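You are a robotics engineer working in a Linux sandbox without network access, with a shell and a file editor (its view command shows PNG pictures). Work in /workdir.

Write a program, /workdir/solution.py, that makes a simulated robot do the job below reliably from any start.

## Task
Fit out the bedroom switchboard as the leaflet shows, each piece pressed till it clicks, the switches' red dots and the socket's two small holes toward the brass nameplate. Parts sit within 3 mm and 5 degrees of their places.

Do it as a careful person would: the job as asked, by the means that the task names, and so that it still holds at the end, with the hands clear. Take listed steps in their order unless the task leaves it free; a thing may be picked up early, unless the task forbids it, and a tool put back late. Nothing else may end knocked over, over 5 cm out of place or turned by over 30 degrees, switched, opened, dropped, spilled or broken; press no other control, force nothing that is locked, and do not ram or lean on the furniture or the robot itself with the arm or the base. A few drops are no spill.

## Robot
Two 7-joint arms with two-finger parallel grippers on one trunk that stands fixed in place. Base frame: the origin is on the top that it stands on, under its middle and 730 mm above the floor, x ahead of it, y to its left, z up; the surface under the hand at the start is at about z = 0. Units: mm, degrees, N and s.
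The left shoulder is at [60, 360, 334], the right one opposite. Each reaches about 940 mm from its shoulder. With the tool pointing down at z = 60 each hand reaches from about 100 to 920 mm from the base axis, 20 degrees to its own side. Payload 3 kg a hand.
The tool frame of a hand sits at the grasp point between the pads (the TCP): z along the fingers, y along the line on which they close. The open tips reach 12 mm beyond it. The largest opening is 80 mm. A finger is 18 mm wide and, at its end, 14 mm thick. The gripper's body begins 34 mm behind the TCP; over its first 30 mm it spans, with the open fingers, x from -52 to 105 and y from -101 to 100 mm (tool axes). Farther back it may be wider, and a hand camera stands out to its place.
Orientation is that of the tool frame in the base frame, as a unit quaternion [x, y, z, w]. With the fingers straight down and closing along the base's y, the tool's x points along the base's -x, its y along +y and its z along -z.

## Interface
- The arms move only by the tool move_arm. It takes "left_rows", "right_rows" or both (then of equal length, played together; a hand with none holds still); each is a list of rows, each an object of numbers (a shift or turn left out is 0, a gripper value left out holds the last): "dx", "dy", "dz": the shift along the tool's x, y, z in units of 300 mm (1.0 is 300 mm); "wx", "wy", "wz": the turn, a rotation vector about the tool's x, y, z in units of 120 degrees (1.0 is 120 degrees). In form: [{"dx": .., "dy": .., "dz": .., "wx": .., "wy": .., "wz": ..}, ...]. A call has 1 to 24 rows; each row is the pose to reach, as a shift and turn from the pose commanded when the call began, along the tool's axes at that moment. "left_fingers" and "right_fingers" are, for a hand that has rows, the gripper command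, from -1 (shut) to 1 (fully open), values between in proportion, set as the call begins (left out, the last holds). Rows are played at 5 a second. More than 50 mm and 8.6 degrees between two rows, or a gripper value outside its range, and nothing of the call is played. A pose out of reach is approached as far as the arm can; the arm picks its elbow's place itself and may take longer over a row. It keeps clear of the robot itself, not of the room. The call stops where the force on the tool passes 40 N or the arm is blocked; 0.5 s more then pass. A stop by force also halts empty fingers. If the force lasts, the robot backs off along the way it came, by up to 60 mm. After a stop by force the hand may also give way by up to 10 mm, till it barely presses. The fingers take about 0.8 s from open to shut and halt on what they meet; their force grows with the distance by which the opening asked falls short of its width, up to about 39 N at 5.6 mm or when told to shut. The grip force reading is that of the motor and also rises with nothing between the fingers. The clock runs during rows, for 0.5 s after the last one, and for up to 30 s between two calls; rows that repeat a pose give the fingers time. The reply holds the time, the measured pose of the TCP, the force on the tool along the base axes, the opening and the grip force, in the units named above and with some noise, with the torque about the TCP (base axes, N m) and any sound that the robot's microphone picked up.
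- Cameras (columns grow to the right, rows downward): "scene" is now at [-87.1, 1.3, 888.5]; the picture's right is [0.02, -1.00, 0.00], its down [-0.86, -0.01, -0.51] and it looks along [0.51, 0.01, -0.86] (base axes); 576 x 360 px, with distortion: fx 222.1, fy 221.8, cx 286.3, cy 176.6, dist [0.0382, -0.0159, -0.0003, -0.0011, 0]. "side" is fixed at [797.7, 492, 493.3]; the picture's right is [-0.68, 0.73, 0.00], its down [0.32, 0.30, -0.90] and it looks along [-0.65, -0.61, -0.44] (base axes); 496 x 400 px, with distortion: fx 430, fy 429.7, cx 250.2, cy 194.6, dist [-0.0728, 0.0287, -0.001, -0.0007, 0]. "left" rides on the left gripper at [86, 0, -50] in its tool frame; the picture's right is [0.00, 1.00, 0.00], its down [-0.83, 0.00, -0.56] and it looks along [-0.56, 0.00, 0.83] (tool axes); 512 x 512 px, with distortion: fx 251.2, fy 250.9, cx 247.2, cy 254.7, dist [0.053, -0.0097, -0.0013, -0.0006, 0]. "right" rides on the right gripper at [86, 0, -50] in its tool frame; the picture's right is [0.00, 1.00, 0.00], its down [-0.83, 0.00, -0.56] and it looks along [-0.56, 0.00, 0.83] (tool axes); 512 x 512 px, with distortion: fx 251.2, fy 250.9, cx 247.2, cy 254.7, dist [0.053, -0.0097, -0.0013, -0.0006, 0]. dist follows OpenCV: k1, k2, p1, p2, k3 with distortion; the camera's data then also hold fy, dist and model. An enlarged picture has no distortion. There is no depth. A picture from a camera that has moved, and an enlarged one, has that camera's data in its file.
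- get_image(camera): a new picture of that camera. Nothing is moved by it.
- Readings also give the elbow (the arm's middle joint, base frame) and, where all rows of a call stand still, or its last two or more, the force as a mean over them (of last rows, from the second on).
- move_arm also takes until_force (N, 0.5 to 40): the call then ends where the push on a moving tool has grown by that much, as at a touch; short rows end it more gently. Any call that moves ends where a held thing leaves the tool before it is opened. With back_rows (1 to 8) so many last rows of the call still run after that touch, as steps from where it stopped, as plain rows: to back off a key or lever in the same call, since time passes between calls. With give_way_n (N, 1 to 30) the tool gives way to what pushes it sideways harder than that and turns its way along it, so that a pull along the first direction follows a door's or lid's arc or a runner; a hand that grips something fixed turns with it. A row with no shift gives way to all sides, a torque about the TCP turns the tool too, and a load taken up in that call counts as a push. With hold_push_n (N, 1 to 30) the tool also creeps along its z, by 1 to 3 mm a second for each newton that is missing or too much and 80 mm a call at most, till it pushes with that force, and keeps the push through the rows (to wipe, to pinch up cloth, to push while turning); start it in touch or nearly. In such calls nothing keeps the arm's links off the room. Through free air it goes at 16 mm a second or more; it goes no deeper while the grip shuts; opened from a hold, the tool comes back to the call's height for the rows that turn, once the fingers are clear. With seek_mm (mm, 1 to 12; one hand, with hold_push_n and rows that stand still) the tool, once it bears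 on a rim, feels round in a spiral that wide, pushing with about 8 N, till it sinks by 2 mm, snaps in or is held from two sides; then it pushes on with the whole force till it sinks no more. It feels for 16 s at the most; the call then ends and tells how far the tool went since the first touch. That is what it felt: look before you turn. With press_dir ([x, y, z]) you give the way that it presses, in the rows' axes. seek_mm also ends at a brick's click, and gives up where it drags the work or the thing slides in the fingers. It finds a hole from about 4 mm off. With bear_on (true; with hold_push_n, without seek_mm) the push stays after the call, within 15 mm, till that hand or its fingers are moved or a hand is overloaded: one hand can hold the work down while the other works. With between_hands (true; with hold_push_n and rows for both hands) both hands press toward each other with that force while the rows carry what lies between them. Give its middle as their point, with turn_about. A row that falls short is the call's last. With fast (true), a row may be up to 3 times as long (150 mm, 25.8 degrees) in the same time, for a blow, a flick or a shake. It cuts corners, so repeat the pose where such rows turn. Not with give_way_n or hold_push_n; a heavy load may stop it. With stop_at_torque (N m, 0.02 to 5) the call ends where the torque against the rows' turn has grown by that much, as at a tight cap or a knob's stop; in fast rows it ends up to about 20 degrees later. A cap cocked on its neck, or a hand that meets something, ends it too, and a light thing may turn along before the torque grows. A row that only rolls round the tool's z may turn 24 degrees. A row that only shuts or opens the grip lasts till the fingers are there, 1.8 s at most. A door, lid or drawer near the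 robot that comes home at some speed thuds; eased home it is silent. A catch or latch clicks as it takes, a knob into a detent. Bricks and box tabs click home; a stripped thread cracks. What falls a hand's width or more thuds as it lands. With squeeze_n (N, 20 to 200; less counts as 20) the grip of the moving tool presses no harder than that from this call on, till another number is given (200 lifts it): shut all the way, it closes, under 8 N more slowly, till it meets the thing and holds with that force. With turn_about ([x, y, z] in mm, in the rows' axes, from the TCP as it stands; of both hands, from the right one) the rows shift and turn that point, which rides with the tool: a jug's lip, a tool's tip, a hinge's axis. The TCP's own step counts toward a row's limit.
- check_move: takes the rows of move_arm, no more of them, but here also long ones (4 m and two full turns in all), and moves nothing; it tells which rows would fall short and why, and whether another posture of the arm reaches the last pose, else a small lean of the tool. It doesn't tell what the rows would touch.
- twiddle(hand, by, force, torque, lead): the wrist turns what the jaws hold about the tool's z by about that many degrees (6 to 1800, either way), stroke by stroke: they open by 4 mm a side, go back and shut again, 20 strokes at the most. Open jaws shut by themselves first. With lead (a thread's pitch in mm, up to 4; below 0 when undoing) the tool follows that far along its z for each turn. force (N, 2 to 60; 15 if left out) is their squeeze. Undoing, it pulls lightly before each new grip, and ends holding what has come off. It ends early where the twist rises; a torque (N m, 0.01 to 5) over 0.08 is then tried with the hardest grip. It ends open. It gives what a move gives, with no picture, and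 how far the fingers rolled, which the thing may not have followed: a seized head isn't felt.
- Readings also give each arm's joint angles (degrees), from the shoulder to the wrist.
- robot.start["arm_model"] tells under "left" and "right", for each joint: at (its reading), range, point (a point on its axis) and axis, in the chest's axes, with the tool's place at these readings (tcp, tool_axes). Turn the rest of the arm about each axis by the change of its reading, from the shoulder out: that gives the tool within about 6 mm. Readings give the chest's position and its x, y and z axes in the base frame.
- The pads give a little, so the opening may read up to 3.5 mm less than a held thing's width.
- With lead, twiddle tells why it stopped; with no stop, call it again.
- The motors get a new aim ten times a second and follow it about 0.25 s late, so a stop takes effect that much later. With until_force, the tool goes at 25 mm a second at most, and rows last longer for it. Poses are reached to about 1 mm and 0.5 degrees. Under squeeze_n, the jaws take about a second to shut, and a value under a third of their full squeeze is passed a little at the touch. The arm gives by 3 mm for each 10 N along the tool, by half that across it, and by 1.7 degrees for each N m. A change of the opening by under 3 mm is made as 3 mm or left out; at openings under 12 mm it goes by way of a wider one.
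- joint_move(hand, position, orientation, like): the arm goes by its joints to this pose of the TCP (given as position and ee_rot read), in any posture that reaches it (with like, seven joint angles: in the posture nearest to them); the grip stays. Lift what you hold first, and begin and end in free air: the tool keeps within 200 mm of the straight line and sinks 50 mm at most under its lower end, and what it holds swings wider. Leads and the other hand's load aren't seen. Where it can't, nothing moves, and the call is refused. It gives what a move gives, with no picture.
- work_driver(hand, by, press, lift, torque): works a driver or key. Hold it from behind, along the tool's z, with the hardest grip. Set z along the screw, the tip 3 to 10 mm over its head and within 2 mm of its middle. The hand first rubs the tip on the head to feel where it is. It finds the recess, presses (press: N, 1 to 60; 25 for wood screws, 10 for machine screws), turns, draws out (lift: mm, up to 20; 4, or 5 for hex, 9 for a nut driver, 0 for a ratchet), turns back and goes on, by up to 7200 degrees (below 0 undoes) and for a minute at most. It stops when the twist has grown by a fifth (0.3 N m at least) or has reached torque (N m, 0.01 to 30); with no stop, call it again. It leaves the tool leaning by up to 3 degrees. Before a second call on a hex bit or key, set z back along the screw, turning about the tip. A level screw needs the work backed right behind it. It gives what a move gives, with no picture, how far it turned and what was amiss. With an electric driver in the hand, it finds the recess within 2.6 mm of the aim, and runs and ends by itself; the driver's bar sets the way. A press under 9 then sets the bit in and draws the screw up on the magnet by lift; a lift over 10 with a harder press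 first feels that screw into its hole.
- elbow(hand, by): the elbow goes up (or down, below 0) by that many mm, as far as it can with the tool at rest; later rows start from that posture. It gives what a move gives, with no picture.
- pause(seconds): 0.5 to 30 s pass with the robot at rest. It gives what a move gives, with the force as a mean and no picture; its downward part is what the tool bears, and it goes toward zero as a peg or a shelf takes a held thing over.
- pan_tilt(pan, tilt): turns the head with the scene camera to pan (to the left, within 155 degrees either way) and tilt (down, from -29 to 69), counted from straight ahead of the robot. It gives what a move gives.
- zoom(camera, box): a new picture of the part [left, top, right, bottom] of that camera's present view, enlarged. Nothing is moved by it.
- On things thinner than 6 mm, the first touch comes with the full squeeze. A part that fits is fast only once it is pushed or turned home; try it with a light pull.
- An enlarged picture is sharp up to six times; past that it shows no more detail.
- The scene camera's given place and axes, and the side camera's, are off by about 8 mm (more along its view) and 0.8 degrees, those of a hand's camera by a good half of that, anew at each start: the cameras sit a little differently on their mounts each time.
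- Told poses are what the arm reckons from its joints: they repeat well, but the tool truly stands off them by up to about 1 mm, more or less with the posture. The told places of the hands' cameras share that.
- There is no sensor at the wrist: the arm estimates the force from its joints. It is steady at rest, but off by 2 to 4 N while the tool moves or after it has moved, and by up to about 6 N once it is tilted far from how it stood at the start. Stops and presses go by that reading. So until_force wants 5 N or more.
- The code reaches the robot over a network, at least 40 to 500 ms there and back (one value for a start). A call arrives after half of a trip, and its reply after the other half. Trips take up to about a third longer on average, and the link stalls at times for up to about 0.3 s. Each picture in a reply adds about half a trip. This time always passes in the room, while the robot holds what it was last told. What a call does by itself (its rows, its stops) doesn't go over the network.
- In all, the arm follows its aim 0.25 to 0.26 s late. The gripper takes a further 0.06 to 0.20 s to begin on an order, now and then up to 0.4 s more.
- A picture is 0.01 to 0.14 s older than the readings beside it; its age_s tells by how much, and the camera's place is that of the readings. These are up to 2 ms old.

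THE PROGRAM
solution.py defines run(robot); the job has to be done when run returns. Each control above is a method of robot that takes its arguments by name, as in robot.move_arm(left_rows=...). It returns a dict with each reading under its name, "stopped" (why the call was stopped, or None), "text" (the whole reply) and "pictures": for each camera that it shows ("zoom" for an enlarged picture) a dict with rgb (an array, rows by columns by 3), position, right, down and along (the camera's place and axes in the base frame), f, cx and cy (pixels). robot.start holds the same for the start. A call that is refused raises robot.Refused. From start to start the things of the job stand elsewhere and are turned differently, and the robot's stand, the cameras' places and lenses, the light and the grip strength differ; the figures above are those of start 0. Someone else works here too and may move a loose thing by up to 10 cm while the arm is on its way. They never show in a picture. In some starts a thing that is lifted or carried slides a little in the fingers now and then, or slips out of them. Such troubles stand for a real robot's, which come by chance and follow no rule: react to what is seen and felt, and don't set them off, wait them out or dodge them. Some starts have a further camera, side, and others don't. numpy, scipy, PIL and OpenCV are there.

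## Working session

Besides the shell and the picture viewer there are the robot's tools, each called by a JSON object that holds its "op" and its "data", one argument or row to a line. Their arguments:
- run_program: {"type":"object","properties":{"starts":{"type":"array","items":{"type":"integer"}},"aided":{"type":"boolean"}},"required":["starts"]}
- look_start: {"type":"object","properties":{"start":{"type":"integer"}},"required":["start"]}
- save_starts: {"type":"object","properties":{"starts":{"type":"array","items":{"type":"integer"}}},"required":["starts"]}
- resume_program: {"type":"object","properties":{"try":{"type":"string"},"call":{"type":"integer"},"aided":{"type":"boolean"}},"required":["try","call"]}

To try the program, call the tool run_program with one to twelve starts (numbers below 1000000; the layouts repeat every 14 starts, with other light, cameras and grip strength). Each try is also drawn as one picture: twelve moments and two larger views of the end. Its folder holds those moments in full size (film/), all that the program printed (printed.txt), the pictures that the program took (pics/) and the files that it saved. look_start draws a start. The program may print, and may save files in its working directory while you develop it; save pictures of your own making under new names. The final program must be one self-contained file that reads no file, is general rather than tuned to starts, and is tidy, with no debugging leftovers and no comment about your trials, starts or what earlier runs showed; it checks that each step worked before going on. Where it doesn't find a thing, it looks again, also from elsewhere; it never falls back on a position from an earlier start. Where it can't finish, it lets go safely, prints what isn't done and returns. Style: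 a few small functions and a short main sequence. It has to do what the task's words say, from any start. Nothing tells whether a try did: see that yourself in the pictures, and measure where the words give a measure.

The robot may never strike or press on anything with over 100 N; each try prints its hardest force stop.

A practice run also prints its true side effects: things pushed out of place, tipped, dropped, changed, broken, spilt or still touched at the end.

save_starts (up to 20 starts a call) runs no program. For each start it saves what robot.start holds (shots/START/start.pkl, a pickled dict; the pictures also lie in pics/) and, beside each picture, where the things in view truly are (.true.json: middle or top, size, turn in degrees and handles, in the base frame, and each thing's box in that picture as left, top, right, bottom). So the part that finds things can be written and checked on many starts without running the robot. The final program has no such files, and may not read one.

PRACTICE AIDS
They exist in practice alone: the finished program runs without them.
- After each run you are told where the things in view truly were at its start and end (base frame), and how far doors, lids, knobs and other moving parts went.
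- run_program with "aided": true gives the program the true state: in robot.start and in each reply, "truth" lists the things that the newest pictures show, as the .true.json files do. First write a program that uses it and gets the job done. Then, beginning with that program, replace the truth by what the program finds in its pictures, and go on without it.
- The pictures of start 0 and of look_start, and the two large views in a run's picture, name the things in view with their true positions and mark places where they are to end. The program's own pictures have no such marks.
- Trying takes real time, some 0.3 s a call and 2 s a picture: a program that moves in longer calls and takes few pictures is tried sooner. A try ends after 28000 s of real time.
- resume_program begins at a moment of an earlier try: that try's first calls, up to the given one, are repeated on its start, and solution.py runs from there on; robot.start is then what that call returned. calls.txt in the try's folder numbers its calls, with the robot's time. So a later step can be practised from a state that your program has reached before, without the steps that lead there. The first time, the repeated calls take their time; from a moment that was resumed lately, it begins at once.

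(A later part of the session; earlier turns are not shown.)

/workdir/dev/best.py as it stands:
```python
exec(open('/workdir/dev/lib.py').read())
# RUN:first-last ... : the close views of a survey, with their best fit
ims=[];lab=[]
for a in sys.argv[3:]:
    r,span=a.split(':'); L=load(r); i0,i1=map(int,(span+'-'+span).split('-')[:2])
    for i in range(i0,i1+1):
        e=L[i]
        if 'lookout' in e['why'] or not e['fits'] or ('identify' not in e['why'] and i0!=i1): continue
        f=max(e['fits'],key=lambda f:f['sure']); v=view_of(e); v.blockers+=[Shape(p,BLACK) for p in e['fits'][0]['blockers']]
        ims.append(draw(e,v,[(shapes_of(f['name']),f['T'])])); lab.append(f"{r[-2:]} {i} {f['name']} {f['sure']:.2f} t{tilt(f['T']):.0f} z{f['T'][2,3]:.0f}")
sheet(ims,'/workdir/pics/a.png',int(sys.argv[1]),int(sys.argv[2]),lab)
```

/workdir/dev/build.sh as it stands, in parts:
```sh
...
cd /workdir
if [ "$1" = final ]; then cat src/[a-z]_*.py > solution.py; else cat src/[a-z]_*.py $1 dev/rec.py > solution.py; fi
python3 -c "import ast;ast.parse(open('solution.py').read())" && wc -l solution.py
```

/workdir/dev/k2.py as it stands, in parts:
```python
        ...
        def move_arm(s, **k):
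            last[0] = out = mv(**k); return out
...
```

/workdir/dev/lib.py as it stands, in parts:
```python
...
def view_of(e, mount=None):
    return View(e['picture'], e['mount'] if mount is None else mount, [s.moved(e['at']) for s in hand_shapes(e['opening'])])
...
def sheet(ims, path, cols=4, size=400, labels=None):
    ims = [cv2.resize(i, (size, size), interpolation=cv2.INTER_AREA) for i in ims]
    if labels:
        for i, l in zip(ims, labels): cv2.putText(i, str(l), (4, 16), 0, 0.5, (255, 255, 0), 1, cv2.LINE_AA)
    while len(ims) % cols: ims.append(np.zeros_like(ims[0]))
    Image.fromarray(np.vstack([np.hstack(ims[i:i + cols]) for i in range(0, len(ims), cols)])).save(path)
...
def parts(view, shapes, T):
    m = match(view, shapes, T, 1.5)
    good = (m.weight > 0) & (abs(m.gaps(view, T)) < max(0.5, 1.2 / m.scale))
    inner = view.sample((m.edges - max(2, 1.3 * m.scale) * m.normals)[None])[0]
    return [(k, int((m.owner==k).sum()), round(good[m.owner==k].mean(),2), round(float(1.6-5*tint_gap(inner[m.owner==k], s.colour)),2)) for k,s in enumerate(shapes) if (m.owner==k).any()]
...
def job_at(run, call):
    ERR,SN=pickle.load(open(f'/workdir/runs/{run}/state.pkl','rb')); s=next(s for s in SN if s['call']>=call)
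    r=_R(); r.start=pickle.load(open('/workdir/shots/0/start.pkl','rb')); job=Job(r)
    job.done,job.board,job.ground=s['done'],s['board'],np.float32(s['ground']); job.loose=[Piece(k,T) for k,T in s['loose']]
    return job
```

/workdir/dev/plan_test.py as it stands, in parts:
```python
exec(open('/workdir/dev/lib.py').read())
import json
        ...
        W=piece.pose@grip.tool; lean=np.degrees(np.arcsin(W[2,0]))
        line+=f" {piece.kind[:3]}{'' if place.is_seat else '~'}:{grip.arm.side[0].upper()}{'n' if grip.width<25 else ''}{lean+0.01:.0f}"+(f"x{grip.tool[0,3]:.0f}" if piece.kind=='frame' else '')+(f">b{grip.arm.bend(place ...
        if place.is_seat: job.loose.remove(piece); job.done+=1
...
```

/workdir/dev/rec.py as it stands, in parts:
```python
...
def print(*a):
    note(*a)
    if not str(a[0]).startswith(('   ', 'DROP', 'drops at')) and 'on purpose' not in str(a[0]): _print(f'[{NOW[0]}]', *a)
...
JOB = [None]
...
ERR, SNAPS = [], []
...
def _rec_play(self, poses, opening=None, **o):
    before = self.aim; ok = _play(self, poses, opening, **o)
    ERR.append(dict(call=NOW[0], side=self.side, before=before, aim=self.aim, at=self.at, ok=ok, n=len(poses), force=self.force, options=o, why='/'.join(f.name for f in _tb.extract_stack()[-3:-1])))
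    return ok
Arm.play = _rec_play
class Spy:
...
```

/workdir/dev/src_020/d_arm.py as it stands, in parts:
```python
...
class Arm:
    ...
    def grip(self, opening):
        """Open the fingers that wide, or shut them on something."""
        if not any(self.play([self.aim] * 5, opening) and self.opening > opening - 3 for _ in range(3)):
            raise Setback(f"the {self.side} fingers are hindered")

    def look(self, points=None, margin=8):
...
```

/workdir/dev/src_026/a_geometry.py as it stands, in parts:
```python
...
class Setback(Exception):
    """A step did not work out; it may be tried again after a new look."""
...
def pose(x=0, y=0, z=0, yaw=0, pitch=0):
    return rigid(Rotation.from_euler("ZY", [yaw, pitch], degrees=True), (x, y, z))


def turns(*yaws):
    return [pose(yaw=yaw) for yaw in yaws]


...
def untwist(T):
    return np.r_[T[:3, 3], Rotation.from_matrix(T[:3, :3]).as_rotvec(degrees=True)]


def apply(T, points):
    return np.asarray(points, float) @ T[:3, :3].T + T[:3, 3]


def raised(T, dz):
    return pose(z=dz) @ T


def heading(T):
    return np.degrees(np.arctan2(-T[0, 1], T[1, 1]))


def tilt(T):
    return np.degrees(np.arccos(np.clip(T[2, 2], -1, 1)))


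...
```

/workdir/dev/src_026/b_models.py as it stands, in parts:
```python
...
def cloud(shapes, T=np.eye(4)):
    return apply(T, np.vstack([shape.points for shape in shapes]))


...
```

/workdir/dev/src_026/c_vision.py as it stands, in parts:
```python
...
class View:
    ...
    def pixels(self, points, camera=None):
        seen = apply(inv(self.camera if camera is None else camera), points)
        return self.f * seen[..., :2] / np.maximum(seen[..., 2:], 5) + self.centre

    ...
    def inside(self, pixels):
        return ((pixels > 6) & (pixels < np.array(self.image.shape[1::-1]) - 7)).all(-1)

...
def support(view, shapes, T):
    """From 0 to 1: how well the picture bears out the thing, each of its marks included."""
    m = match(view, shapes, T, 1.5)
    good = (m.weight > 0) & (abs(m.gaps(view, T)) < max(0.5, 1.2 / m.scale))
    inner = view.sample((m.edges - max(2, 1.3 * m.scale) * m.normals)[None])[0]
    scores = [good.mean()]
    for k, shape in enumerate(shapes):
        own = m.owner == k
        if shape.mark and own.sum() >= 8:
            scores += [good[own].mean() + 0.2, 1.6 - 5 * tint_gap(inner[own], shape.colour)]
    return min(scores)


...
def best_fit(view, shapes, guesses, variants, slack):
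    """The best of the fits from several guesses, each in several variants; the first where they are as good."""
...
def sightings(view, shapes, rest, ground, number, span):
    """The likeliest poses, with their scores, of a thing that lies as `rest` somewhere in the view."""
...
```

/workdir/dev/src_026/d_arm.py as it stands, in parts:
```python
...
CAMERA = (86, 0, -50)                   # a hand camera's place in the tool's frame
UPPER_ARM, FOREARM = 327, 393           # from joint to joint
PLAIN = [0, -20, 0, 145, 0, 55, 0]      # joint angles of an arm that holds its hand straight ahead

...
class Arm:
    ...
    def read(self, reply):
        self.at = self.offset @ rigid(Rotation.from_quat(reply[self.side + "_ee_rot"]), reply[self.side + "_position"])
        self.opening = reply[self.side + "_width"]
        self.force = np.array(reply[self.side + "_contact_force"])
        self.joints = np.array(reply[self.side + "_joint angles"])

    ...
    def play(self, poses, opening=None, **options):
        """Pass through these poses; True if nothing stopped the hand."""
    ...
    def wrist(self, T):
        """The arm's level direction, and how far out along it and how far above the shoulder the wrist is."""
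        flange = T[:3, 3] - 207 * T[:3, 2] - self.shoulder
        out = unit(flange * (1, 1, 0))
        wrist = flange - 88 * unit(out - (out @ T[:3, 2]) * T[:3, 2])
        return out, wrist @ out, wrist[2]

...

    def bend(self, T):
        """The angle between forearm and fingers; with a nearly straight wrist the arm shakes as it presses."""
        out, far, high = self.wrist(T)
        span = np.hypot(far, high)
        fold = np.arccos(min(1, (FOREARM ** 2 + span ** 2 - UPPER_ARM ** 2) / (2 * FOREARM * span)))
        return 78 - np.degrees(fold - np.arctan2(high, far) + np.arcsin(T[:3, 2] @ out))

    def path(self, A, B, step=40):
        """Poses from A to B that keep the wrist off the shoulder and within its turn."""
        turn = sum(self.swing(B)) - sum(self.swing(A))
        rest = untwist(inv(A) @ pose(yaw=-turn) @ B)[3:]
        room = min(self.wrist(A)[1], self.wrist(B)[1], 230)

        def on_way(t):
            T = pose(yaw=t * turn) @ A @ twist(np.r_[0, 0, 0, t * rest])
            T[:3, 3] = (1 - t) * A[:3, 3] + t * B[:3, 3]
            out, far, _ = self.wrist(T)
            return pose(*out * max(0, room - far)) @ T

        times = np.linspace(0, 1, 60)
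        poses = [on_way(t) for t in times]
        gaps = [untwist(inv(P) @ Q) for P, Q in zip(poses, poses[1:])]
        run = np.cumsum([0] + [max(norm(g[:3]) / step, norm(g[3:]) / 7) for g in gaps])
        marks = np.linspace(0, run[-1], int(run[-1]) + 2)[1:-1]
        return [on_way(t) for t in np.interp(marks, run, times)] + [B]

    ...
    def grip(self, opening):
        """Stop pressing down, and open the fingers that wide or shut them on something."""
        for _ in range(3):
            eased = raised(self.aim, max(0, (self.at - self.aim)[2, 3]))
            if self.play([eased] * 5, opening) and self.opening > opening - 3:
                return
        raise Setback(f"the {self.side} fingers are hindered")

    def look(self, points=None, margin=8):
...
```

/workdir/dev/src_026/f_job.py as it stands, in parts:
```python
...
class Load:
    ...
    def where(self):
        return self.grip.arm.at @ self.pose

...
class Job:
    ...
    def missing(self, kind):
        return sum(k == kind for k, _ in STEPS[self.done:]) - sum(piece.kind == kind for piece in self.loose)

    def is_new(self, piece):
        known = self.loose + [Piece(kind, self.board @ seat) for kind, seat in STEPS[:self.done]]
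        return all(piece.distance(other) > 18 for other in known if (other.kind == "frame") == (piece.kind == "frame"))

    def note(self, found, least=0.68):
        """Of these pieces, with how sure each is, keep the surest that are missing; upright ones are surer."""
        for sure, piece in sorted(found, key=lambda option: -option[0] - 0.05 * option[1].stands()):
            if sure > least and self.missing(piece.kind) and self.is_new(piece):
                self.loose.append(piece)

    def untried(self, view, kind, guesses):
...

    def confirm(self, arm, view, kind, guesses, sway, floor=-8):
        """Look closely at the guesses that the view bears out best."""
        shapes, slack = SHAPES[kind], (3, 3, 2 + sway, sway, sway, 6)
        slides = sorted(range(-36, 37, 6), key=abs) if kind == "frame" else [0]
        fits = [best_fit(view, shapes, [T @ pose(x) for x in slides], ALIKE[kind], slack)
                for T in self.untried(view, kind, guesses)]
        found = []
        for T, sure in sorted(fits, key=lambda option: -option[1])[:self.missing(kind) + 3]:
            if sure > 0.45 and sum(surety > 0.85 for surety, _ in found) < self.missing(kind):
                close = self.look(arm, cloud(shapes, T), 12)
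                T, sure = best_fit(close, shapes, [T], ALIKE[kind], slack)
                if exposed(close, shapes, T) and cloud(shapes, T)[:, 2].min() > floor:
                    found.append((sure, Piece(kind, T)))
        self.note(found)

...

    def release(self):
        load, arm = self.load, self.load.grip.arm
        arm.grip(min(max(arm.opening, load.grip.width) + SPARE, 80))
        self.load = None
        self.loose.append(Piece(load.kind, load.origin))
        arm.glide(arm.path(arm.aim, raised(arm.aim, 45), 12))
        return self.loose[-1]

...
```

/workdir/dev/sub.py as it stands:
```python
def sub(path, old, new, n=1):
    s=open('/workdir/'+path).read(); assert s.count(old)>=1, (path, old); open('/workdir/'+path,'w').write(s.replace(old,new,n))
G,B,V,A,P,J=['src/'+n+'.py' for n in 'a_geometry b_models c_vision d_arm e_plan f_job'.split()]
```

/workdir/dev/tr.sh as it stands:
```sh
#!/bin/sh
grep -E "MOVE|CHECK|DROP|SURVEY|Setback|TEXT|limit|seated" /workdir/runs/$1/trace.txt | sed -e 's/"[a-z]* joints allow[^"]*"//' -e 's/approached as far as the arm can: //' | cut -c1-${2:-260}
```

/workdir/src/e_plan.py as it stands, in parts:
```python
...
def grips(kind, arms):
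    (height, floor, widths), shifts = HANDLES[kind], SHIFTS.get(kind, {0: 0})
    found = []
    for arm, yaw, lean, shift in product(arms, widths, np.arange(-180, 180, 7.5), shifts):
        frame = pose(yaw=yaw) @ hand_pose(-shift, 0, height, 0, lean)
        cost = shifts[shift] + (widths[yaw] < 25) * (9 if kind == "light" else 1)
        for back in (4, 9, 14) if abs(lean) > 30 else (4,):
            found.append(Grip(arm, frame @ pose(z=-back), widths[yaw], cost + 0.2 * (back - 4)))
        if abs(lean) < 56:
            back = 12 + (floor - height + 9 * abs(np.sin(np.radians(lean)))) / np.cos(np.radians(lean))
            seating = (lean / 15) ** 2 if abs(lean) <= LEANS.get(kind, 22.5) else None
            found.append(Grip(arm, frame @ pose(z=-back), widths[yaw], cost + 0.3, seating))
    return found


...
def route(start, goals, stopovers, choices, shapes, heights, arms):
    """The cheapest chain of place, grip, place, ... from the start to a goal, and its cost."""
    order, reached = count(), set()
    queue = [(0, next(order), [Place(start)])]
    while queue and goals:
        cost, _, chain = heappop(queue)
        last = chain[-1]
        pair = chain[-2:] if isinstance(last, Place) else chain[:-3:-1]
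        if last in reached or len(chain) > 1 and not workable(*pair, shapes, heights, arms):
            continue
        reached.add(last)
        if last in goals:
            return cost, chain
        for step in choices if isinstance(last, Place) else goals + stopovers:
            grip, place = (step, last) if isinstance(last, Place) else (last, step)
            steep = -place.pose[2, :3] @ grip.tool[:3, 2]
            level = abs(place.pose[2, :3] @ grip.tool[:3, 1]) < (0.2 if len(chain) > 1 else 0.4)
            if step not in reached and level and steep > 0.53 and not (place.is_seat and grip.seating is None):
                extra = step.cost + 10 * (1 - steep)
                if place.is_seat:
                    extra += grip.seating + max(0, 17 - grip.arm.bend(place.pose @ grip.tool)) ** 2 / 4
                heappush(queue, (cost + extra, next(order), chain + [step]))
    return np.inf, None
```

```bash
cd /workdir && sed -i 's/f">b{grip.arm.bend(place.pose@grip.tool):.0f}"/f">{grip.arm.wrist(place.pose@grip.tool)[1]:.0f}"/' dev/plan_test.py && python3 dev/plan_test.py > /tmp/plan_old.txt; python3 - <<'E'
exec(open('/workdir/dev/sub.py').read())
s=open('/workdir/'+A).read()
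a=s.index('    def bend(self'); b=s.index('    def path(self')
s=s[:a]+'''    def cramp(self, T):
        """By how much the arm is too folded, or its wrist too straight, to press without shaking."""
        out, far, _ = self.wrist(T)
        return max(0, 325 - far + 16 * max(0, np.degrees(np.arcsin(T[:3, 2] @ out))))

'''+s[b:]
open('/workdir/'+A,'w').write(s)
sub(A,"UPPER_ARM, FOREARM = 327, 393           # from joint to joint\n","")
sub(A,'''        """Stop pressing down, and open the fingers that wide or shut them on something."""
        for _ in range(3):
            eased = raised(self.aim, max(0, (self.at - self.aim)[2, 3]))
            if self.play([eased] * 5, opening) and self.opening > opening - 3:
                return
        raise Setback(f"the {self.side} fingers are hindered")
''','''        """Open the fingers that wide, or shut them on something."""
        if not any(self.play([self.aim] * 5, opening) and self.opening > opening - 3 for _ in range(3)):
            raise Setback(f"the {self.side} fingers are hindered")
''')
sub(J,'''    def release(self):
        load, arm = self.load, self.load.grip.arm
''','''    def release(self):
        """Stop pushing first, or the hand would lunge as the fingers open; then let go and draw back."""
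        load, arm = self.load, self.load.grip.arm
        arm.play([raised(arm.aim, max(0, (arm.at - arm.aim)[2, 3]))])
''')
sub(P,"extra += grip.seating + max(0, 17 - grip.arm.bend(place.pose @ grip.tool)) ** 2 / 4","extra += grip.seating + grip.arm.cramp(place.pose @ grip.tool) / 3")
E
python3 dev/plan_test.py > /tmp/plan_new.txt; python3 - <<'E'
import re,numpy as np
for f in ('old','new'):
    t=open(f'/tmp/plan_{f}.txt').read(); far=np.array(list(map(int,re.findall(r'>(\d+)',t))))
    print(f,'stopovers',t.count('~'),'fail',t.count('FAIL'),'far',np.percentile(far,[0,5,10,25,50]),(far<300).sum(),(far<320).sum())
E
cat /tmp/plan_new.txt
```

```text
old stopovers 40 fail 0 far [230.   262.9  273.   296.75 349.5 ] 36 46
new stopovers 51 fail 0 far [315.  323.9 327.9 342.  360.5] 0 2
0 n=10: soc:L15>372 reg:L0>457 ind:R8>337 bel~:R0 bel:L0>402 swi:L8>343 swi~:R0 swi:L0>381 swi~:Rn-15 swi:L0>424 fra:L0x28>354 kno~:R30 kno:L0>457 lig:R30>315 3s
1 n=10: soc:R0>354 reg:L23>401 ind:R-7>440 bel~:Rn-30 bel:L8>326 swi:R0>389 swi~:Rn15 swi:R-7>349 swi~:Ln45 swi:L8>346 fra:R0x28>348 kno:L0>350 lig:R0>353 2s
2 n=10: soc:R0>356 reg:L23>406 ind:R0>412 bel~:Rn-30 bel:L8>334 swi:R0>390 swi~:Rn-15 swi:R8>351 swi~:Ln45 swi:L0>329 fra:R15x-25>353 kno:L0>359 lig:R0>354 2s
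3 n=10: soc:L23>358 reg:L8>481 ind:R8>330 bel~:R0 bel:L0>395 swi:L8>333 swi~:R0 swi:L0>373 swi~:Rn-22 swi:L0>418 fra:L0x28>400 kno~:R23 kno:L0>453 lig:R30>328 2s
4 n=10: soc:R15>322 reg:L8>450 ind:R8>348 bel~:Rn-7 bel:L0>387 swi:L8>327 swi~:R0 swi:L0>365 swi~:Rn-30 swi:L0>408 fra:L0x28>338 kno~:R30 kno:L0>441 lig:R30>321 2s
5 n=10: soc:L23>387 reg:L8>488 ind:R8>331 bel~:R0 bel:L0>405 swi:L8>346 swi~:R0 swi:L0>383 swi~:Ln45 swi:L0>427 fra:L0x28>357 kno~:R30 kno:L0>461 lig:R38>331 3s
6 n=10: soc:L23>481 reg:L0>506 ind:L0>335 bel:L23>538 swi:L0>357 swi~:R0 swi:L0>426 swi~:L45 swi:L0>471 fra~:R30x-21 fra:L0x28>453 kno~:R-22 kno:L0>506 lig:R38>322 2s
7 n=10: soc:L15>362 reg:L0>462 ind:R8>326 bel~:R0 bel:L0>405 swi:L8>343 swi~:R0 swi:L0>382 swi~:Rn-15 swi:L0>428 fra:L0x28>410 kno~:R30 kno:L0>462 lig:R30>324 3s
8 n=10: soc:R15>321 reg:L15>507 ind:R8>346 bel~:Rn-15 bel:L0>394 swi:L8>335 swi~:R0 swi:L0>373 swi~:Rn-30 swi:L0>416 fra:L0x-28>346 kno~:R30 kno:L0>449 lig:R30>328 3s
9 n=10: soc:L15>362 reg:L0>444 ind:R8>345 bel~:R0 bel:L0>390 swi:L8>331 swi~:R0 swi:L0>368 swi~:Rn-15 swi:L0>412 fra:L0x28>342 kno~:R30 kno:L0>444 lig:R30>315 3s
10 n=10: soc:R-7>331 reg:L15>418 ind:R0>374 bel~:Ln45 bel:L0>342 swi:R0>352 swi~:R0 swi:L8>348 swi~:Ln53 swi:L0>363 fra:L8x-27>322 kno:L0>396 lig:R8>328 2s
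11 n=10: soc:R15>326 reg:L15>461 ind:R0>325 bel~:Rn-15 bel:L0>386 swi:L8>328 swi~:R0 swi:L0>365 swi~:Rn-30 swi:L0>408 fra:L0x28>339 kno~:R30 kno:L0>441 lig:R30>325 2s
12 n=10: soc:R0>355 reg:L15>389 ind:R0>410 bel~:Rn-30 bel:L8>336 swi:R0>388 swi~:Rn-7 swi:R8>349 swi~:Ln45 swi:L0>331 fra:L23x-23>345 kno:L-7>391 lig:R0>352 2s
13 n=10: soc:R0>357 reg:L23>402 ind:R-7>443 bel~:Rn-30 bel:L8>329 swi:R0>391 swi~:Rn-15 swi:R8>352 swi~:Ln45 swi:L8>348 fra:R15x-25>354 kno:L0>353 lig:R0>356 2s
```

```bash
cd /workdir && sed -n 64,72p runs/026_start56/calls.txt; cat > dev/exp1.py <<'E'
import numpy as np
from scipy.spatial.transform import Rotation
def run(robot):
    side='right'; s=robot.start
    R=Rotation.from_quat(s[side+'_ee_rot']).as_matrix()
    def show(tag,r): print(tag, r['time'], r[side+'_position'], r[side+'_contact_force'], r[side+'_joint angles'], r[side+'_elbow'], r.get('stopped'), r.get('heard'))
    def up(*dzs, **k):
        rows=[dict(zip(('dx','dy','dz'),(R.T@[0,0,dz]/300).tolist())) for dz in dzs]
        r=robot.move_arm(**{side+'_rows':rows},**k); show(str(dzs[-1])+str(k),r); return r
    show('start',s)
    up(10,20,30,35)
    r=robot.elbow(hand=side,by=200); show('elbow',r); print([l for l in r['text'].split('\n') if not l.startswith(('left_','right_','chest'))])
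    up(*range(-5,-31,-5))
    up(0,0,0,0,0)
    up(-2,-4,-5,-5)
    for k in range(12):
        r=up(-1,-2,-2)
        if r['stopped'] or r.get('heard') or r[side+'_contact_force'][2]>30: break
E
cp dev/exp1.py solution.py
```

```text
64 155.6 s zoom
65 156.8 s move_arm
66 158.6 s move_arm
67 158.6 s zoom
68 162.7 s move_arm
69 162.7 s zoom
70 163.6 s move_arm
71 165.8 s move_arm
72 165.8 s zoom
```

{"op": "resume_program", "data": {
  "try": "026_start56",
  "call": 73,
  "aided": true
}}

```text
start 56: the program ran to its end; ended at 187 s after 16 calls; force stops 0; side effects: sb socket is still touched; picture: runs/029_start56/film.png
truly, at the start (base frame, mm): empty switchboard middle [210.0, -84.0, 26.0], turned -91.0 degrees; indicator module middle [380.0, 245.0, 26.0], turned -90.0 degrees; bell module middle [210.0, 205.0, 26.0], turned -90.0 degrees; socket module middle [295.0, 255.0, 24.0], turned -90.0 degrees; regulator module middle [295.0, 155.0, 29.0], turned -90.0 degrees; switch module middle [210.0, 275.0, 27.0], turned -90.0 degrees; switch module middle [210.0, 135.0, 27.0], turned 90.0 degrees; switch module middle [380.0, 165.0, 27.0], turned -90.0 degrees; cover frame middle [306.0, -314.0, 21.0], turned 4.0 degrees; fan knob middle [253.0, -414.0, 17.0], turned -86.0 degrees; night light middle [398.0, -403.0, 45.0], turned -86.0 degrees; switchboard leaflet middle [557.0, -19.0, 133.0], turned -89.0 degrees; cover board middle [309.0, -359.0, 13.0], turned -86.0 degrees; module board middle [295.0, 205.0, 4.0], turned -90.0 degrees
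truly, at the end (base frame, mm): empty switchboard middle [210.0, -84.0, 26.0], turned -91.0 degrees; indicator module middle [380.0, 245.0, 26.0], turned -90.0 degrees; bell module middle [210.0, 205.0, 26.0], turned -90.0 degrees; socket module middle [211.0, -50.0, 48.0], turned -91.0 degrees; regulator module middle [295.0, 155.0, 29.0], turned -90.0 degrees; switch module middle [210.0, 275.0, 27.0], turned -90.0 degrees; switch module middle [210.0, 135.0, 27.0], turned 90.0 degrees; switch module middle [380.0, 165.0, 27.0], turned -90.0 degrees; cover frame middle [306.0, -314.0, 21.0], turned 4.0 degrees; fan knob middle [253.0, -414.0, 17.0], turned -86.0 degrees; night light middle [398.0, -403.0, 45.0], turned -86.0 degrees; module board middle [295.0, 205.0, 4.0], turned -90.0 degrees; cover board middle [309.0, -359.0, 13.0], turned -86.0 degrees; switchboard leaflet middle [557.0, -19.0, 133.0], turned -89.0 degrees
start 167.1 [210.9, -47.3, 88.8] [-0.4, 0.0, -0.5] [-6.4, 5.5, 67.7, 160.5, -20.2, 25.5, -8.9] [128.9, -290.9, 646.0] None None
35{} 168.4 [210.6, -47.5, 124.2] [-0.3, 0.5, -3.3] [3.3, -12.2, 66.6, 160.8, 15.8, 32.5, -34.5] [20.9, -285.8, 650.1] None None
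elbow 169.7 [210.6, -47.6, 123.8] [-0.1, 2.2, -1.8] [21.3, -7.6, 46.1, 161.2, 4.7, 31.4, -26.6] [52.1, -299.0, 655.1] None None
['time: 169.7', 'right hand out of reach, approached as far as the arm can: row 1']
-30{} 171.4 [210.4, -47.3, 93.4] [-0.9, 1.0, -0.2] [17.4, 1.1, 46.5, 161.1, -9.1, 25.2, -16.9] [102.0, -284.0, 648.9] None None
0{} 173.0 [210.4, -47.4, 93.5] [-0.7, 1.1, 0.0] [17.4, 1.1, 46.5, 161.1, -9.1, 25.2, -16.9] [102.0, -284.0, 648.9] None None
-5{} 174.4 [210.5, -47.5, 88.7] [-0.3, 0.7, -2.2] [17.4, 2.6, 45.8, 160.9, -12.0, 24.5, -14.7] [111.1, -281.9, 647.0] None None
-2{} 175.5 [210.4, -47.8, 86.4] [0.4, 0.6, -0.5] [17.4, 3.3, 45.4, 160.8, -13.5, 24.1, -13.7] [115.2, -281.0, 646.1] None None
-2{} 176.7 [210.6, -47.8, 84.5] [0.3, 1.5, -0.3] [17.5, 3.9, 45.0, 160.8, -14.7, 23.9, -12.9] [117.9, -280.1, 645.1] None None
-2{} 177.8 [210.6, -47.9, 82.6] [0.3, 1.1, 0.2] [17.6, 4.5, 44.5, 160.6, -16.1, 23.6, -11.8] [122.0, -279.9, 643.9] None None
-2{} 179.0 [210.4, -47.7, 80.8] [0.3, 1.6, 0.5] [17.8, 5.1, 44.1, 160.5, -17.2, 23.4, -11.0] [124.9, -279.1, 643.9] None None
-2{} 180.2 [210.6, -47.5, 78.5] [0.3, 1.0, -1.2] [18.0, 5.8, 43.5, 160.4, -18.7, 23.2, -10.0] [128.9, -278.0, 642.2] None None
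-2{} 181.3 [210.6, -47.9, 77.0] [0.1, 0.4, -2.0] [18.2, 6.3, 43.0, 160.3, -19.8, 23.0, -9.2] [132.1, -277.1, 642.1] None None
-2{} 182.5 [210.6, -48.0, 75.1] [0.5, 0.7, 0.0] [18.4, 6.8, 42.5, 160.2, -20.9, 22.8, -8.4] [134.9, -275.9, 641.0] None None
-2{} 183.7 [210.9, -48.2, 72.2] [0.0, 2.0, -0.6] [18.8, 7.5, 41.7, 160.0, -22.5, 22.5, -7.3] [139.2, -274.9, 639.1] None None
-2{} 184.8 [210.8, -47.7, 70.5] [0.1, 0.8, -0.1] [19.2, 8.1, 41.2, 159.8, -23.6, 22.4, -6.5] [142.0, -274.0, 637.9] None None
-2{} 186.0 [210.7, -47.7, 68.5] [0.9, 0.3, -1.1] [19.5, 8.6, 40.5, 159.7, -24.7, 22.1, -5.7] [144.9, -273.0, 636.9] None None
-2{} 187.1 [210.3, -47.8, 67.1] [-1.1, -0.1, 1.1] [19.9, 9.1, 39.9, 159.6, -25.8, 21.9, -4.7] [147.1, -272.1, 635.9] None snap
```

```bash
cd /workdir && for d in runs/02[016]_*; do n=$(grep -c " MOVE " $d/trace.txt); echo "${d#runs/} moves $n: $(grep -E "MOVE|Setback" $d/trace.txt | awk '/MOVE/{k=$4} /Setback/ && !/on purpose/{sub(/.*Setback: /,""); printf "[%s: %s] ", k, substr($0,1,46)}' | sed -e 's/the //g' | cut -c1-330)"; done
```

```text
020_start40 moves 38: [switch: no hand can get at switch.] [light: no hand can get at light.] [light: no hand can get at light.] [light: no hand can get at light.] [light: no hand can get at light.] [light: no hand can get at light.] [light: no hand can get at light.] 
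020_start41 moves 26: [light: no light was found.] [light: no light was found.] [light: no light was found.] [light: no light was found.] [light: no light was found.] [light: no light was found.] 
020_start42 moves 12: [switch: no hand can get at switch.] [switch: no hand can get at switch.] [switch: no hand can get at switch.] [switch: no hand can get at switch.] [switch: no hand can get at switch.] [switch: no hand can get at switch.] 
020_start43 moves 37: [switch: no hand can get at switch.] [switch: switch is not where it was.] [frame: left hand did not get where it was sent.] [frame: frame did not click home.] [frame: frame is not where it was.] [frame: frame is not where it was.] [frame: frame does not sit in fingers as it sh] [frame: frame is not where it was.] [frame: frame 
021_start44 moves 11: [switch: no switch was found.] [switch: no switch was found.] [switch: no switch was found.] [switch: no switch was found.] [switch: no switch was found.] [switch: no switch was found.] [switch: no switch was found.] [switch: no switch was found.] [switch: no switch was found.] [switch: no switch was found.] [switch: no switch w
021_start45 moves 22: [socket: right hand did not get where it was sent.] [socket: left hand did not get where it was sent.] [switch: right hand did not get where it was sent.] 
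021_start46 moves 19: [indicator: indicator is not where it was.] 
021_start47 moves 17: [indicator: no indicator was found.] [light: light did not click home.] 
021_start48 moves 12: 
021_start49 moves 18: [regulator: left hand did not get where it was sent.] [regulator: left hand did not get where it was sent.] [regulator: right hand did not get where it was sent.] 
021_start50 moves 20: [indicator: indicator is not where it was.] 
021_start51 moves 16: [switch: switch is not where it was.] 
021_start52 moves 21: [regulator: right hand did not get where it was sent.] [light: light has slid too far in fingers.] 
021_start53 moves 10: [socket: right hand did not get where it was sent.] [switch: switch is not where it was.] [switch: right hand did not get where it was sent.] [switch: no switch was found.] [switch: no switch was found.] [switch: no switch was found.] [switch: no switch was found.] [switch: no switch was found.] [switch: no switch was found.] [s
021_start54 moves 20: [switch: no switch was found.] [switch: no hand can get at switch.] [switch: no switch was found.] [switch: no hand can get at switch.] [switch: no hand can get at switch.] 
021_start55 moves 18: [socket: socket is not where it was.] 
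026_start56 moves 13: [light: no hand can get at light.] [light: no hand can get at light.] [light: no hand can get at light.] [light: no hand can get at light.] [light: no hand can get at light.] [light: no hand can get at light.] [light: no hand can get at light.] [light: no hand can get at light.] [light: no hand can get at light.] [light: no hand
026_start57 moves 18: 
026_start58 moves 15: [light: no light was found.] [light: light is not where it was.] [light: no light was found.] [light: no light was found.] [light: light is not where it was.] [light: no light was found.] [light: no light was found.] [light: no light was found.] [light: no light was found.] [light: no light was found.] 
026_start59 moves 15: 
026_start60 moves 22: [regulator: regulator is not where it was.] [regulator: left hand did not arrive (stopped in row 5] [regulator: left hand did not arrive (stopped in row 5] [switch: right hand did not arrive (stopped in row ] [switch: right hand did not arrive (stopped in row ] 
026_start61 moves 18: [socket: right hand did not arrive (stopped in row ] [regulator: left hand did not arrive (stopped in row 4] 
026_start62 moves 14: [switch: left hand did not arrive (stopped in row 5] 
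026_start63 moves 12: [regulator: regulator is not where it was.] [frame: no frame was found.] [frame: no frame was found.] [frame: no frame was found.] [frame: no frame was found.] [frame: no frame was found.] [frame: no frame was found.] [frame: no frame was found.] [frame: no frame was found.] [frame: no frame was found.] [frame: no frame was foun
026_start64 moves 14: 
026_start65 moves 15: [regulator: left hand did not arrive (stopped in row 4] [bell: bell is not where it was.] 
026_start66 moves 19: [indicator: indicator is not where it was.] 
026_start67 moves 14: [bell: right hand did not arrive (stopped in row ] [frame: no frame was found.] [frame: no hand can get at frame.] [frame: no hand can get at frame.] [frame: no frame was found.] [frame: no hand can get at frame.] [frame: no hand can get at frame.] [frame: no frame was found.] [frame: no hand can get at frame.] [frame: no hand c
```

```bash
cd /workdir && cp -r src dev/src_027 && for s in 56 58 63 67; do echo "== $s"; dev/tr.sh 026_start$s 230 | grep -A7 "DROP" | grep -v -E "CHECK|TEXT|seated" | head -9; done; cat dev/wide.py; python3 - <<'E'
from PIL import Image
import glob
ims=[]
for s in (56,58,63,67):
    f=sorted(glob.glob(f'/workdir/runs/026_start{s}/film/*'))
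    print(s,[x.split('/')[-1] for x in f][-4:])
E
```

```text
== 56
[368 t610] DROP light [ 413.1 -401.6  143.2] row 4 of 20
[370 t614] Setback: dropped on purpose.
[388 t677] SURVEY 25s v100-106 light [ 536 -264   13] t89 (true t88 off 2)
[388 t677] Setback: no hand can get at the light.
[413 t754] SURVEY 31s v107-117 light [ 536 -264   13] t88 (true t88 off 2)
[413 t754] Setback: no hand can get at the light.
[433 t820] SURVEY 27s v118-126 light [ 536 -264   13] t89 (true t88 off 2)
== 58
[361 t703] DROP light [ 410.7 -317.6  135.1] row 4 of 32
[363 t708] Setback: dropped on purpose.
[418 t843] SURVEY 70s v94-125  MISSING ['light'] [('light', (420.0, -221.0, 27.0), 106)]
[418 t843] Setback: no light was found.
[448 t951] SURVEY 19s v126-140 light [ 422 -225   21] t101 (true t106 off 7)
[448 t951] MOVE light [ 445.9 -247.7   27.8] left w36.2 yaw 137 lean 18 -> [350.  274.9  19.5] -98 lean 5 tilt 101>88 1s [47  0] [-32 -17]
== 63
[337 t567] DROP frame [ 281.4 -236.   135. ] row 8 of 17
[339 t571] Setback: dropped on purpose.
[384 t783] SURVEY 137s v103-122  MISSING ['frame'] [('frame', (261.0, -199.0, 54.0), 21)]
[384 t783] Setback: no frame was found.
[432 t1009] SURVEY 141s v123-147  MISSING ['frame'] [('frame', (261.0, -199.0, 54.0), 21)]
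[432 t1009] Setback: no frame was found.
== 67
[346 t636] DROP frame [ 307.5 -280.8  135.1] row 5 of 18
[348 t641] Setback: dropped on purpose.
[395 t826] SURVEY 103s v104-124  MISSING ['frame'] [('frame', (269.0, -260.0, 9.0), 9)]
[395 t826] Setback: no frame was found.
[415 t890] SURVEY 32s v125-133 frame [ 265 -260    9] t9 (true t9 off 4)
[415 t890] Setback: no hand can get at the frame.
[436 t996] SURVEY 56s v134-144 frame [ 266 -260    9] t9 (true t9 off 3)
exec(open('/workdir/dev/lib.py').read())
ims=[];lab=[]
for r in sys.argv[1].split(','):
    L=load(r); idx=[i for i,e in enumerate(L) if 'lookout' in e['why']]
    for i in eval(sys.argv[2]):
        ims.append(L[idx[i]]['picture']['rgb']); lab.append(f'{r} {idx[i]}')
sheet(ims,'/workdir/pics/a.png',3,512,lab)
56 ['08_803s.png', '09_973s.png', '10_1143s.png', '11_1294s.png']
58 ['08_1180s.png', '09_1465s.png', '10_1813s.png', '11_2177s.png']
63 ['08_1350s.png', '09_1854s.png', '10_2304s.png', '11_2816s.png']
67 ['08_1116s.png', '09_1388s.png', '10_1646s.png', '11_1949s.png']
```

```bash
cd /workdir && python3 - <<'E'
exec(open('/workdir/dev/lib.py').read())
ims=[];lab=[]
for r,(a,b),tgt in (('026_start56',(100,106),(536,-264,13)),('026_start58',(94,125),(420,-221,27)),('026_start63',(103,122),(261,-199,54)),('026_start67',(104,124),(269,-260,9))):
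    L=load(r); c=[]
    for i in range(a,b+1):
        e=L[i]
        if 'lookout' in e['why']:
            v=view_of(e); p=v.pixels(np.array([tgt],float))[0]; c.append((norm(p-256),i))
    for _,i in sorted(c)[:1]:
        ims.append(L[i]['picture']['rgb']); lab.append(f'{r} {i}')
sheet(ims,'/workdir/pics/a.png',2,560,lab)
E
```

```text
(no output)
```

View /workdir/pics/a.png

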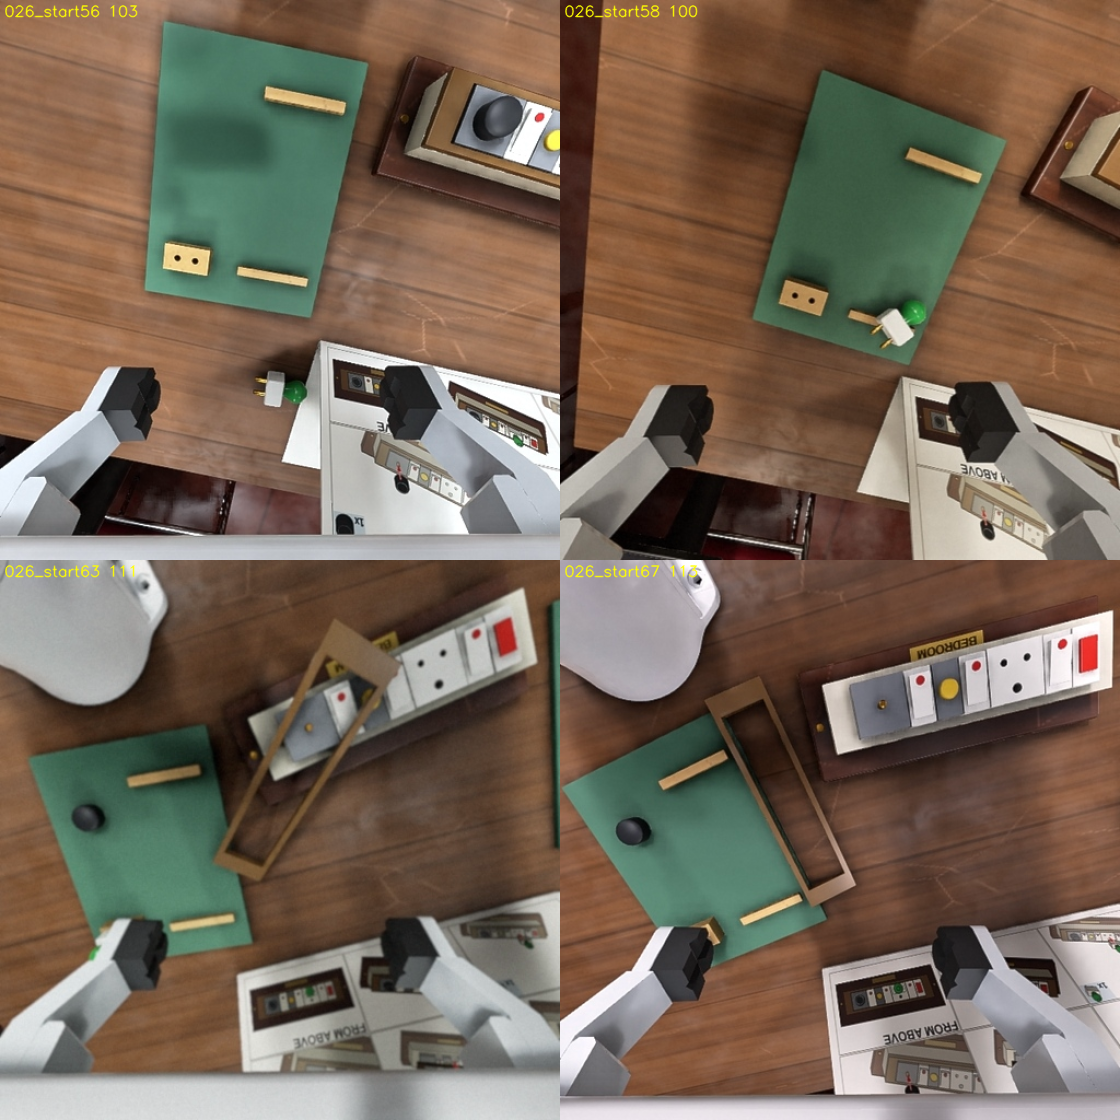

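```bash
cd /workdir && python3 - <<'E'
exec(open('/workdir/dev/lib.py').read())
np.set_printoptions(precision=0)
for r,(a,b),tgt,kind in (('026_start67',(104,133),(269,-260,9),'frame'),('026_start58',(94,141),(420,-221,27),'light')):
    L=load(r)
    for i in range(a,b+1):
        e=L[i]; fs=[f for f in e['fits'] if f['name']==kind]
        if fs:
            c=cloud(SHAPES[kind]); c=(c.min(0)+c.max(0))/2
            f=max(fs,key=lambda f:f['sure']); d=min(norm(apply(g['guess'],c)-tgt) for g in fs)
            if d<40: print(r,i,e['why'],len(fs),f"nearest guess {d:.0f} best {f['sure']:.2f}",apply(f['T'],c)-tgt,f"tilt {tilt(f['T']):.0f}",parts(view_of(e),SHAPES[kind],f['T']) if f['sure']>0.3 else '')
E
```

```text
026_start67 110 sweep/lookout 34 nearest guess 3 best 0.96 [-3.  3. -6.] tilt 7 [(1, 58, np.float64(0.98), 1.51), (3, 53, np.float64(0.98), 1.54), (5, 6, np.float64(0.33), 1.45), (7, 18, np.float64(0.94), 1.55)]
026_start67 111 confirm/look 1 nearest guess 7 best 0.78 [-5. -1.  2.] tilt 9 [(1, 129, np.float64(0.97), 1.49), (3, 119, np.float64(0.99), 1.54), (5, 12, np.float64(0.58), 1.49), (7, 40, np.float64(0.92), 1.55)]
026_start67 112 confirm/look 1 nearest guess 7 best 0.97 [-3.  2. -5.] tilt 7 [(1, 127, np.float64(0.97), 1.49), (3, 120, np.float64(0.99), 1.54), (5, 16, np.float64(0.81), 1.41), (7, 40, np.float64(0.95), 1.55)]
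026_start67 132 sweep/lookout 78 nearest guess 3 best 0.99 [-4. -0. -1.] tilt 8 [(1, 58, np.float64(0.98), 1.52), (3, 57, np.float64(1.0), 1.51), (5, 18, np.float64(0.94), 1.47), (7, 17, np.float64(1.0), 1.56)]
026_start67 133 confirm/look 1 nearest guess 4 best 0.97 [-4. -0.  0.] tilt 9 [(1, 115, np.float64(0.97), 1.51), (3, 113, np.float64(0.98), 1.51), (5, 41, np.float64(0.95), 1.48), (7, 34, np.float64(0.94), 1.55)]
026_start58 102 identify/look 7 nearest guess 2 best 0.62 [ 2.  2. -1.] tilt 101 [(0, 22, np.float64(0.5), 1.42), (1, 22, np.float64(0.09), 1.13), (2, 69, np.float64(0.72), 1.52), (3, 51, np.float64(0.76), 1.43)]
026_start58 104 identify/look 7 nearest guess 9 best 0.52 [ 0.  7. -6.] tilt 99 [(0, 27, np.float64(0.44), 1.51), (1, 27, np.float64(0.96), 1.41), (2, 83, np.float64(0.52), 1.53), (3, 51, np.float64(0.35), 1.48)]
026_start58 108 identify/look 7 nearest guess 4 best 0.59 [ 5. -1. -7.] tilt 97 [(0, 15, np.float64(0.8), 1.45), (1, 14, np.float64(0.79), 1.42), (2, 72, np.float64(0.54), 1.52), (3, 63, np.float64(0.49), 1.43)]
026_start58 111 identify/look 6 nearest guess 4 best 0.58 [ 3. -5. -5.] tilt 100 [(0, 15, np.float64(0.4), 1.42), (1, 16, np.float64(0.5), 1.42), (2, 85, np.float64(0.64), 1.53), (3, 73, np.float64(0.58), 1.39)]
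026_start58 135 identify/look 7 nearest guess 1 best 0.55 [ 1.  3. -3.] tilt 84 [(0, 21, np.float64(0.33), 1.51), (1, 20, np.float64(0.65), 1.43), (2, 80, np.float64(0.64), 1.53), (3, 62, np.float64(0.47), 1.46)]
026_start58 139 identify/look 6 nearest guess 4 best 0.71 [ 2. -4. -6.] tilt 101 [(0, 14, np.float64(0.79), 1.41), (1, 14, np.float64(0.57), 1.38), (2, 70, np.float64(0.71), 1.53), (3, 62, np.float64(0.73), 1.38)]
026_start58 141 pick/look 1 nearest guess 7 best 0.57 [-1. -1.  0.] tilt 103 [(0, 34, np.float64(0.88), 1.4), (1, 34, np.float64(0.76), 1.42), (2, 105, np.float64(1.0), 1.46), (3, 46, np.float64(0.37), 1.39)]
```

```bash
cd /workdir && python3 dev/best.py 3 440 026_start58:102 026_start58:139 026_start58:141 && grep -n "v14[0-9]" runs/026_start58/trace.txt | cut -c1-200 | head; grep -E "MOVE|Setback|SURVEY" runs/026_start58/trace.txt | tail -22 | cut -c1-150 | head -12
```

```text
230:[453 t968]   v141 pick/look light sure 0.57 moved [-2.5  3.5  7.1 -0.4 -2.6  2.2] at [ 443.4 -244.2   34.8] -87.4
233:[504 t1086] SURVEY 41s v142-171  MISSING ['light'] [('light', (420.0, -221.0, 27.0), 106)]
[418 t843] SURVEY 70s v94-125  MISSING ['light'] [('light', (420.0, -221.0, 27.0), 106)]
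[418 t843] Setback: no light was found.
[448 t951] SURVEY 19s v126-140 light [ 422 -225   21] t101 (true t106 off 7)
[448 t951] MOVE light [ 445.9 -247.7   27.8] left w36.2 yaw 137 lean 18 -> [350.  274.9  19.5] -98 lean 5 tilt 101>88 1s [47  0] [-32 -17]
[453 t968] Setback: the light is not where it was.
[504 t1086] SURVEY 41s v142-171  MISSING ['light'] [('light', (420.0, -221.0, 27.0), 106)]
[504 t1086] Setback: no light was found.
[555 t1235] SURVEY 50s v172-201  MISSING ['light'] [('light', (420.0, -221.0, 27.0), 106)]
[555 t1235] Setback: no light was found.
[586 t1357] SURVEY 37s v202-217 light [ 422 -225   22] t101 (true t106 off 7)
[586 t1357] MOVE light [ 445.8 -247.6   27.9] left w36.2 yaw 138 lean -4 -> [385.1 274.9  19.5] -98 lean -17 tilt 101>88 1s [54 -3] [-34 -18]
[591 t1374] Setback: the light is not where it was.
```

View /workdir/pics/a.png

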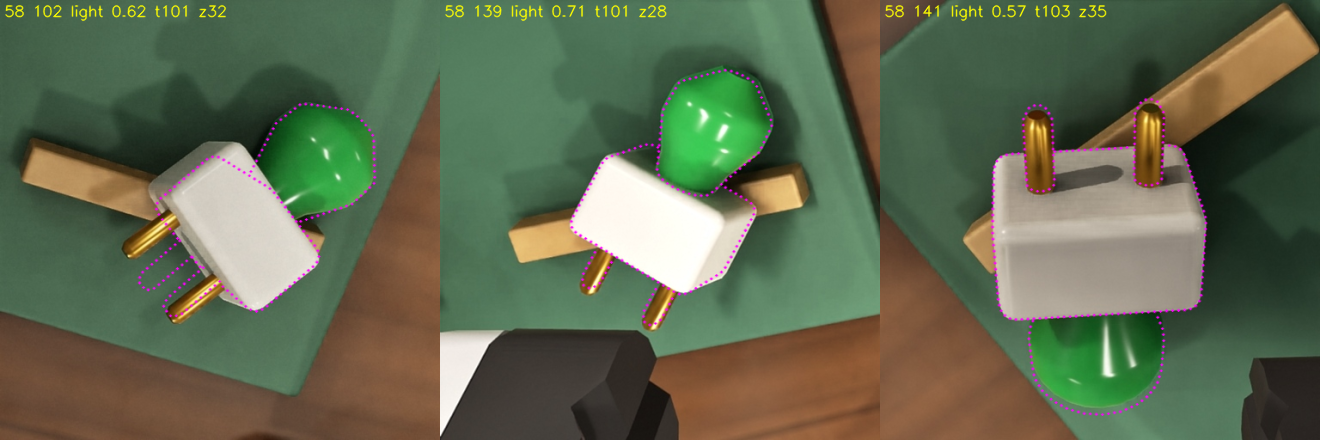

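```bash
cd /workdir && python3 - <<'E'
exec(open('/workdir/dev/sub.py').read())
sub(V,"scores += [good[own].mean() + 0.2, 1.6","scores += [good[own].mean() + 1.2 - shape.weight, 1.6")
sub(P,"for back in (4, 9, 14) if abs(lean) > 30 else (4,):","for back in (4, 9, 13):")
sub(J,"def confirm(self, arm, view, kind, guesses, sway, floor=-8):","def confirm(self, arm, view, kind, guesses, sway, floor=-12):")
sub(J,'''            if sure > least and self.missing(piece.kind) and self.is_new(piece):
''','''            if sure > least and self.missing(piece.kind) and self.is_new(piece):
                piece.pose = raised(piece.pose, max(0, -cloud(SHAPES[piece.kind], piece.pose)[:, 2].min()))
''')
E
cat > /tmp/f63.py <<'E'
exec(open('/workdir/dev/lib.py').read())
np.set_printoptions(precision=0)
r='026_start63'; L=load(r); job=job_at(r,340); shapes=SHAPES['frame']
job.loose=[p for p in job.loose if p.kind!='frame']
for i in range(103,150):
    e=L[i]
    if 'lookout' not in e['why']: continue
    v=view_of(e)
    if not v.inside(v.pixels(np.array([[261,-199,54.]])))[0]: continue
    t0=time.time(); out=[]
    for ground in (WOOD,CREAM):
        seen=sightings(v,shapes,pose(z=45,pitch=18),ground,4,360)
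        for sc,T in seen:
            if norm(T[:2,3]-(261,-199))<60:
                F,s=best_fit(v,shapes,[T@pose(x) for x in sorted(range(-36,37,6),key=abs)],turns(0),(3,3,6,4,4,6))
                out.append(f'{ground[0]} sc{sc:.2f} {T[:3,3]} h{heading(T):.0f} -> {s:.2f} {F[:3,3]} t{tilt(F):.0f}')
    print(i,f'{time.time()-t0:.0f}s',out,flush=True)
print([t for t in L[111]['truth'] if t['name']=='cover frame'])
E
timeout 550 python3 /tmp/f63.py | cut -c1-420
```

```text
103 25s []
106 25s []
109 25s []
110 27s []
111 28s []
114 28s []
119 24s []
123 23s []
126 23s []
129 23s []
131 21s []
133 22s []
137 23s []
144 23s []
148 25s []
[{'name': 'cover frame', 'centre': [261.0, -199.0, 54.0], 'size': [250.0, 60.0, 9.0], 'yaw': -43.0, 'tilt': 21, 'foot_top_z': [4.0, 103.0]}]
```

```bash
cd /workdir && python3 - <<'E'
import re
s=open('src/f_job.py').read()
s=re.sub(r"\n *print\('   [a-z]+'.*","",s)
open('src/f_job.py','w').write(s)
r=open('dev/rec.py').read()
r=r.replace("""    return ok
Arm.play""","""    ERR[-1]['joints'] = self.joints
    job, names = JOB[0], [f.name for f in _tb.extract_stack()]
    if job.load is not None and 'insert' in names and not {'travel', 'release'} & set(names):
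        gap = untwist(inv(job.board @ STEPS[job.done][1]) @ job.load.where())
        note('    at', names[names.index('insert') + 1], gap[:3], self.force, 'CLICK' * self.clicked, self.joints.astype(int)[1:6] if self.clicked else '')
    return ok
Arm.play""")
open('dev/rec.py','w').write(r)
E
grep -n "print" src/*.py; dev/build.sh; python3 -m pyflakes solution.py | head; cat src/*.py | awk 'length>120{print length": "$0}'; python3 dev/plan_test.py "[0,6,12]"
```

```text
src/f_job.py:228:        footprint = lattice(*zip(points.min(0)[:2] - 12, points.max(0)[:2] + 12), (0, 0))
src/f_job.py:231:            below = under(heights, apply(T, footprint))
src/f_job.py:447:            print(f"Setback: {setback}.")
src/f_job.py:464:    print(f"Not fitted: {', '.join(left)}." if left else "The switchboard is fitted out.")
1385 solution.py
122:         found.append((scores[row, column], placed(shrink * np.array([column + 0.5, row + 0.5]) - 0.5, yaws[row, column])))
122:                 found.append(Place(raised(T, below[0]) @ lie, cost + abs(x - 345) / 70 + abs(y - self.board[1, 3]) / 200))
0 n=10: soc:L15>372 reg:L0>457 ind:R8>337 bel~:R0 bel:L0>402 swi:L8>343 swi~:R0 swi:L0>381 swi~:Rn-15 swi:L0>424 fra:L0x28>354 kno~:R30 kno:L0>457 lig:R30>315 3s
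6 n=10: soc:L23>481 reg:L0>506 ind:L0>335 bel:L23>538 swi:L0>357 swi~:R0 swi:L0>426 swi~:L45 swi:L0>471 fra~:R30x-21 fra:L0x28>453 kno~:R-22 kno:L0>506 lig:R38>322 3s
12 n=10: soc:R0>355 reg:L15>389 ind:R0>410 bel~:Rn-30 bel:L8>336 swi:R0>388 swi~:Rn-7 swi:R8>349 swi~:Ln45 swi:L0>331 fra:L23x-23>345 kno:L-7>391 lig:R0>352 2s
python3.13: No module named pyflakes
```

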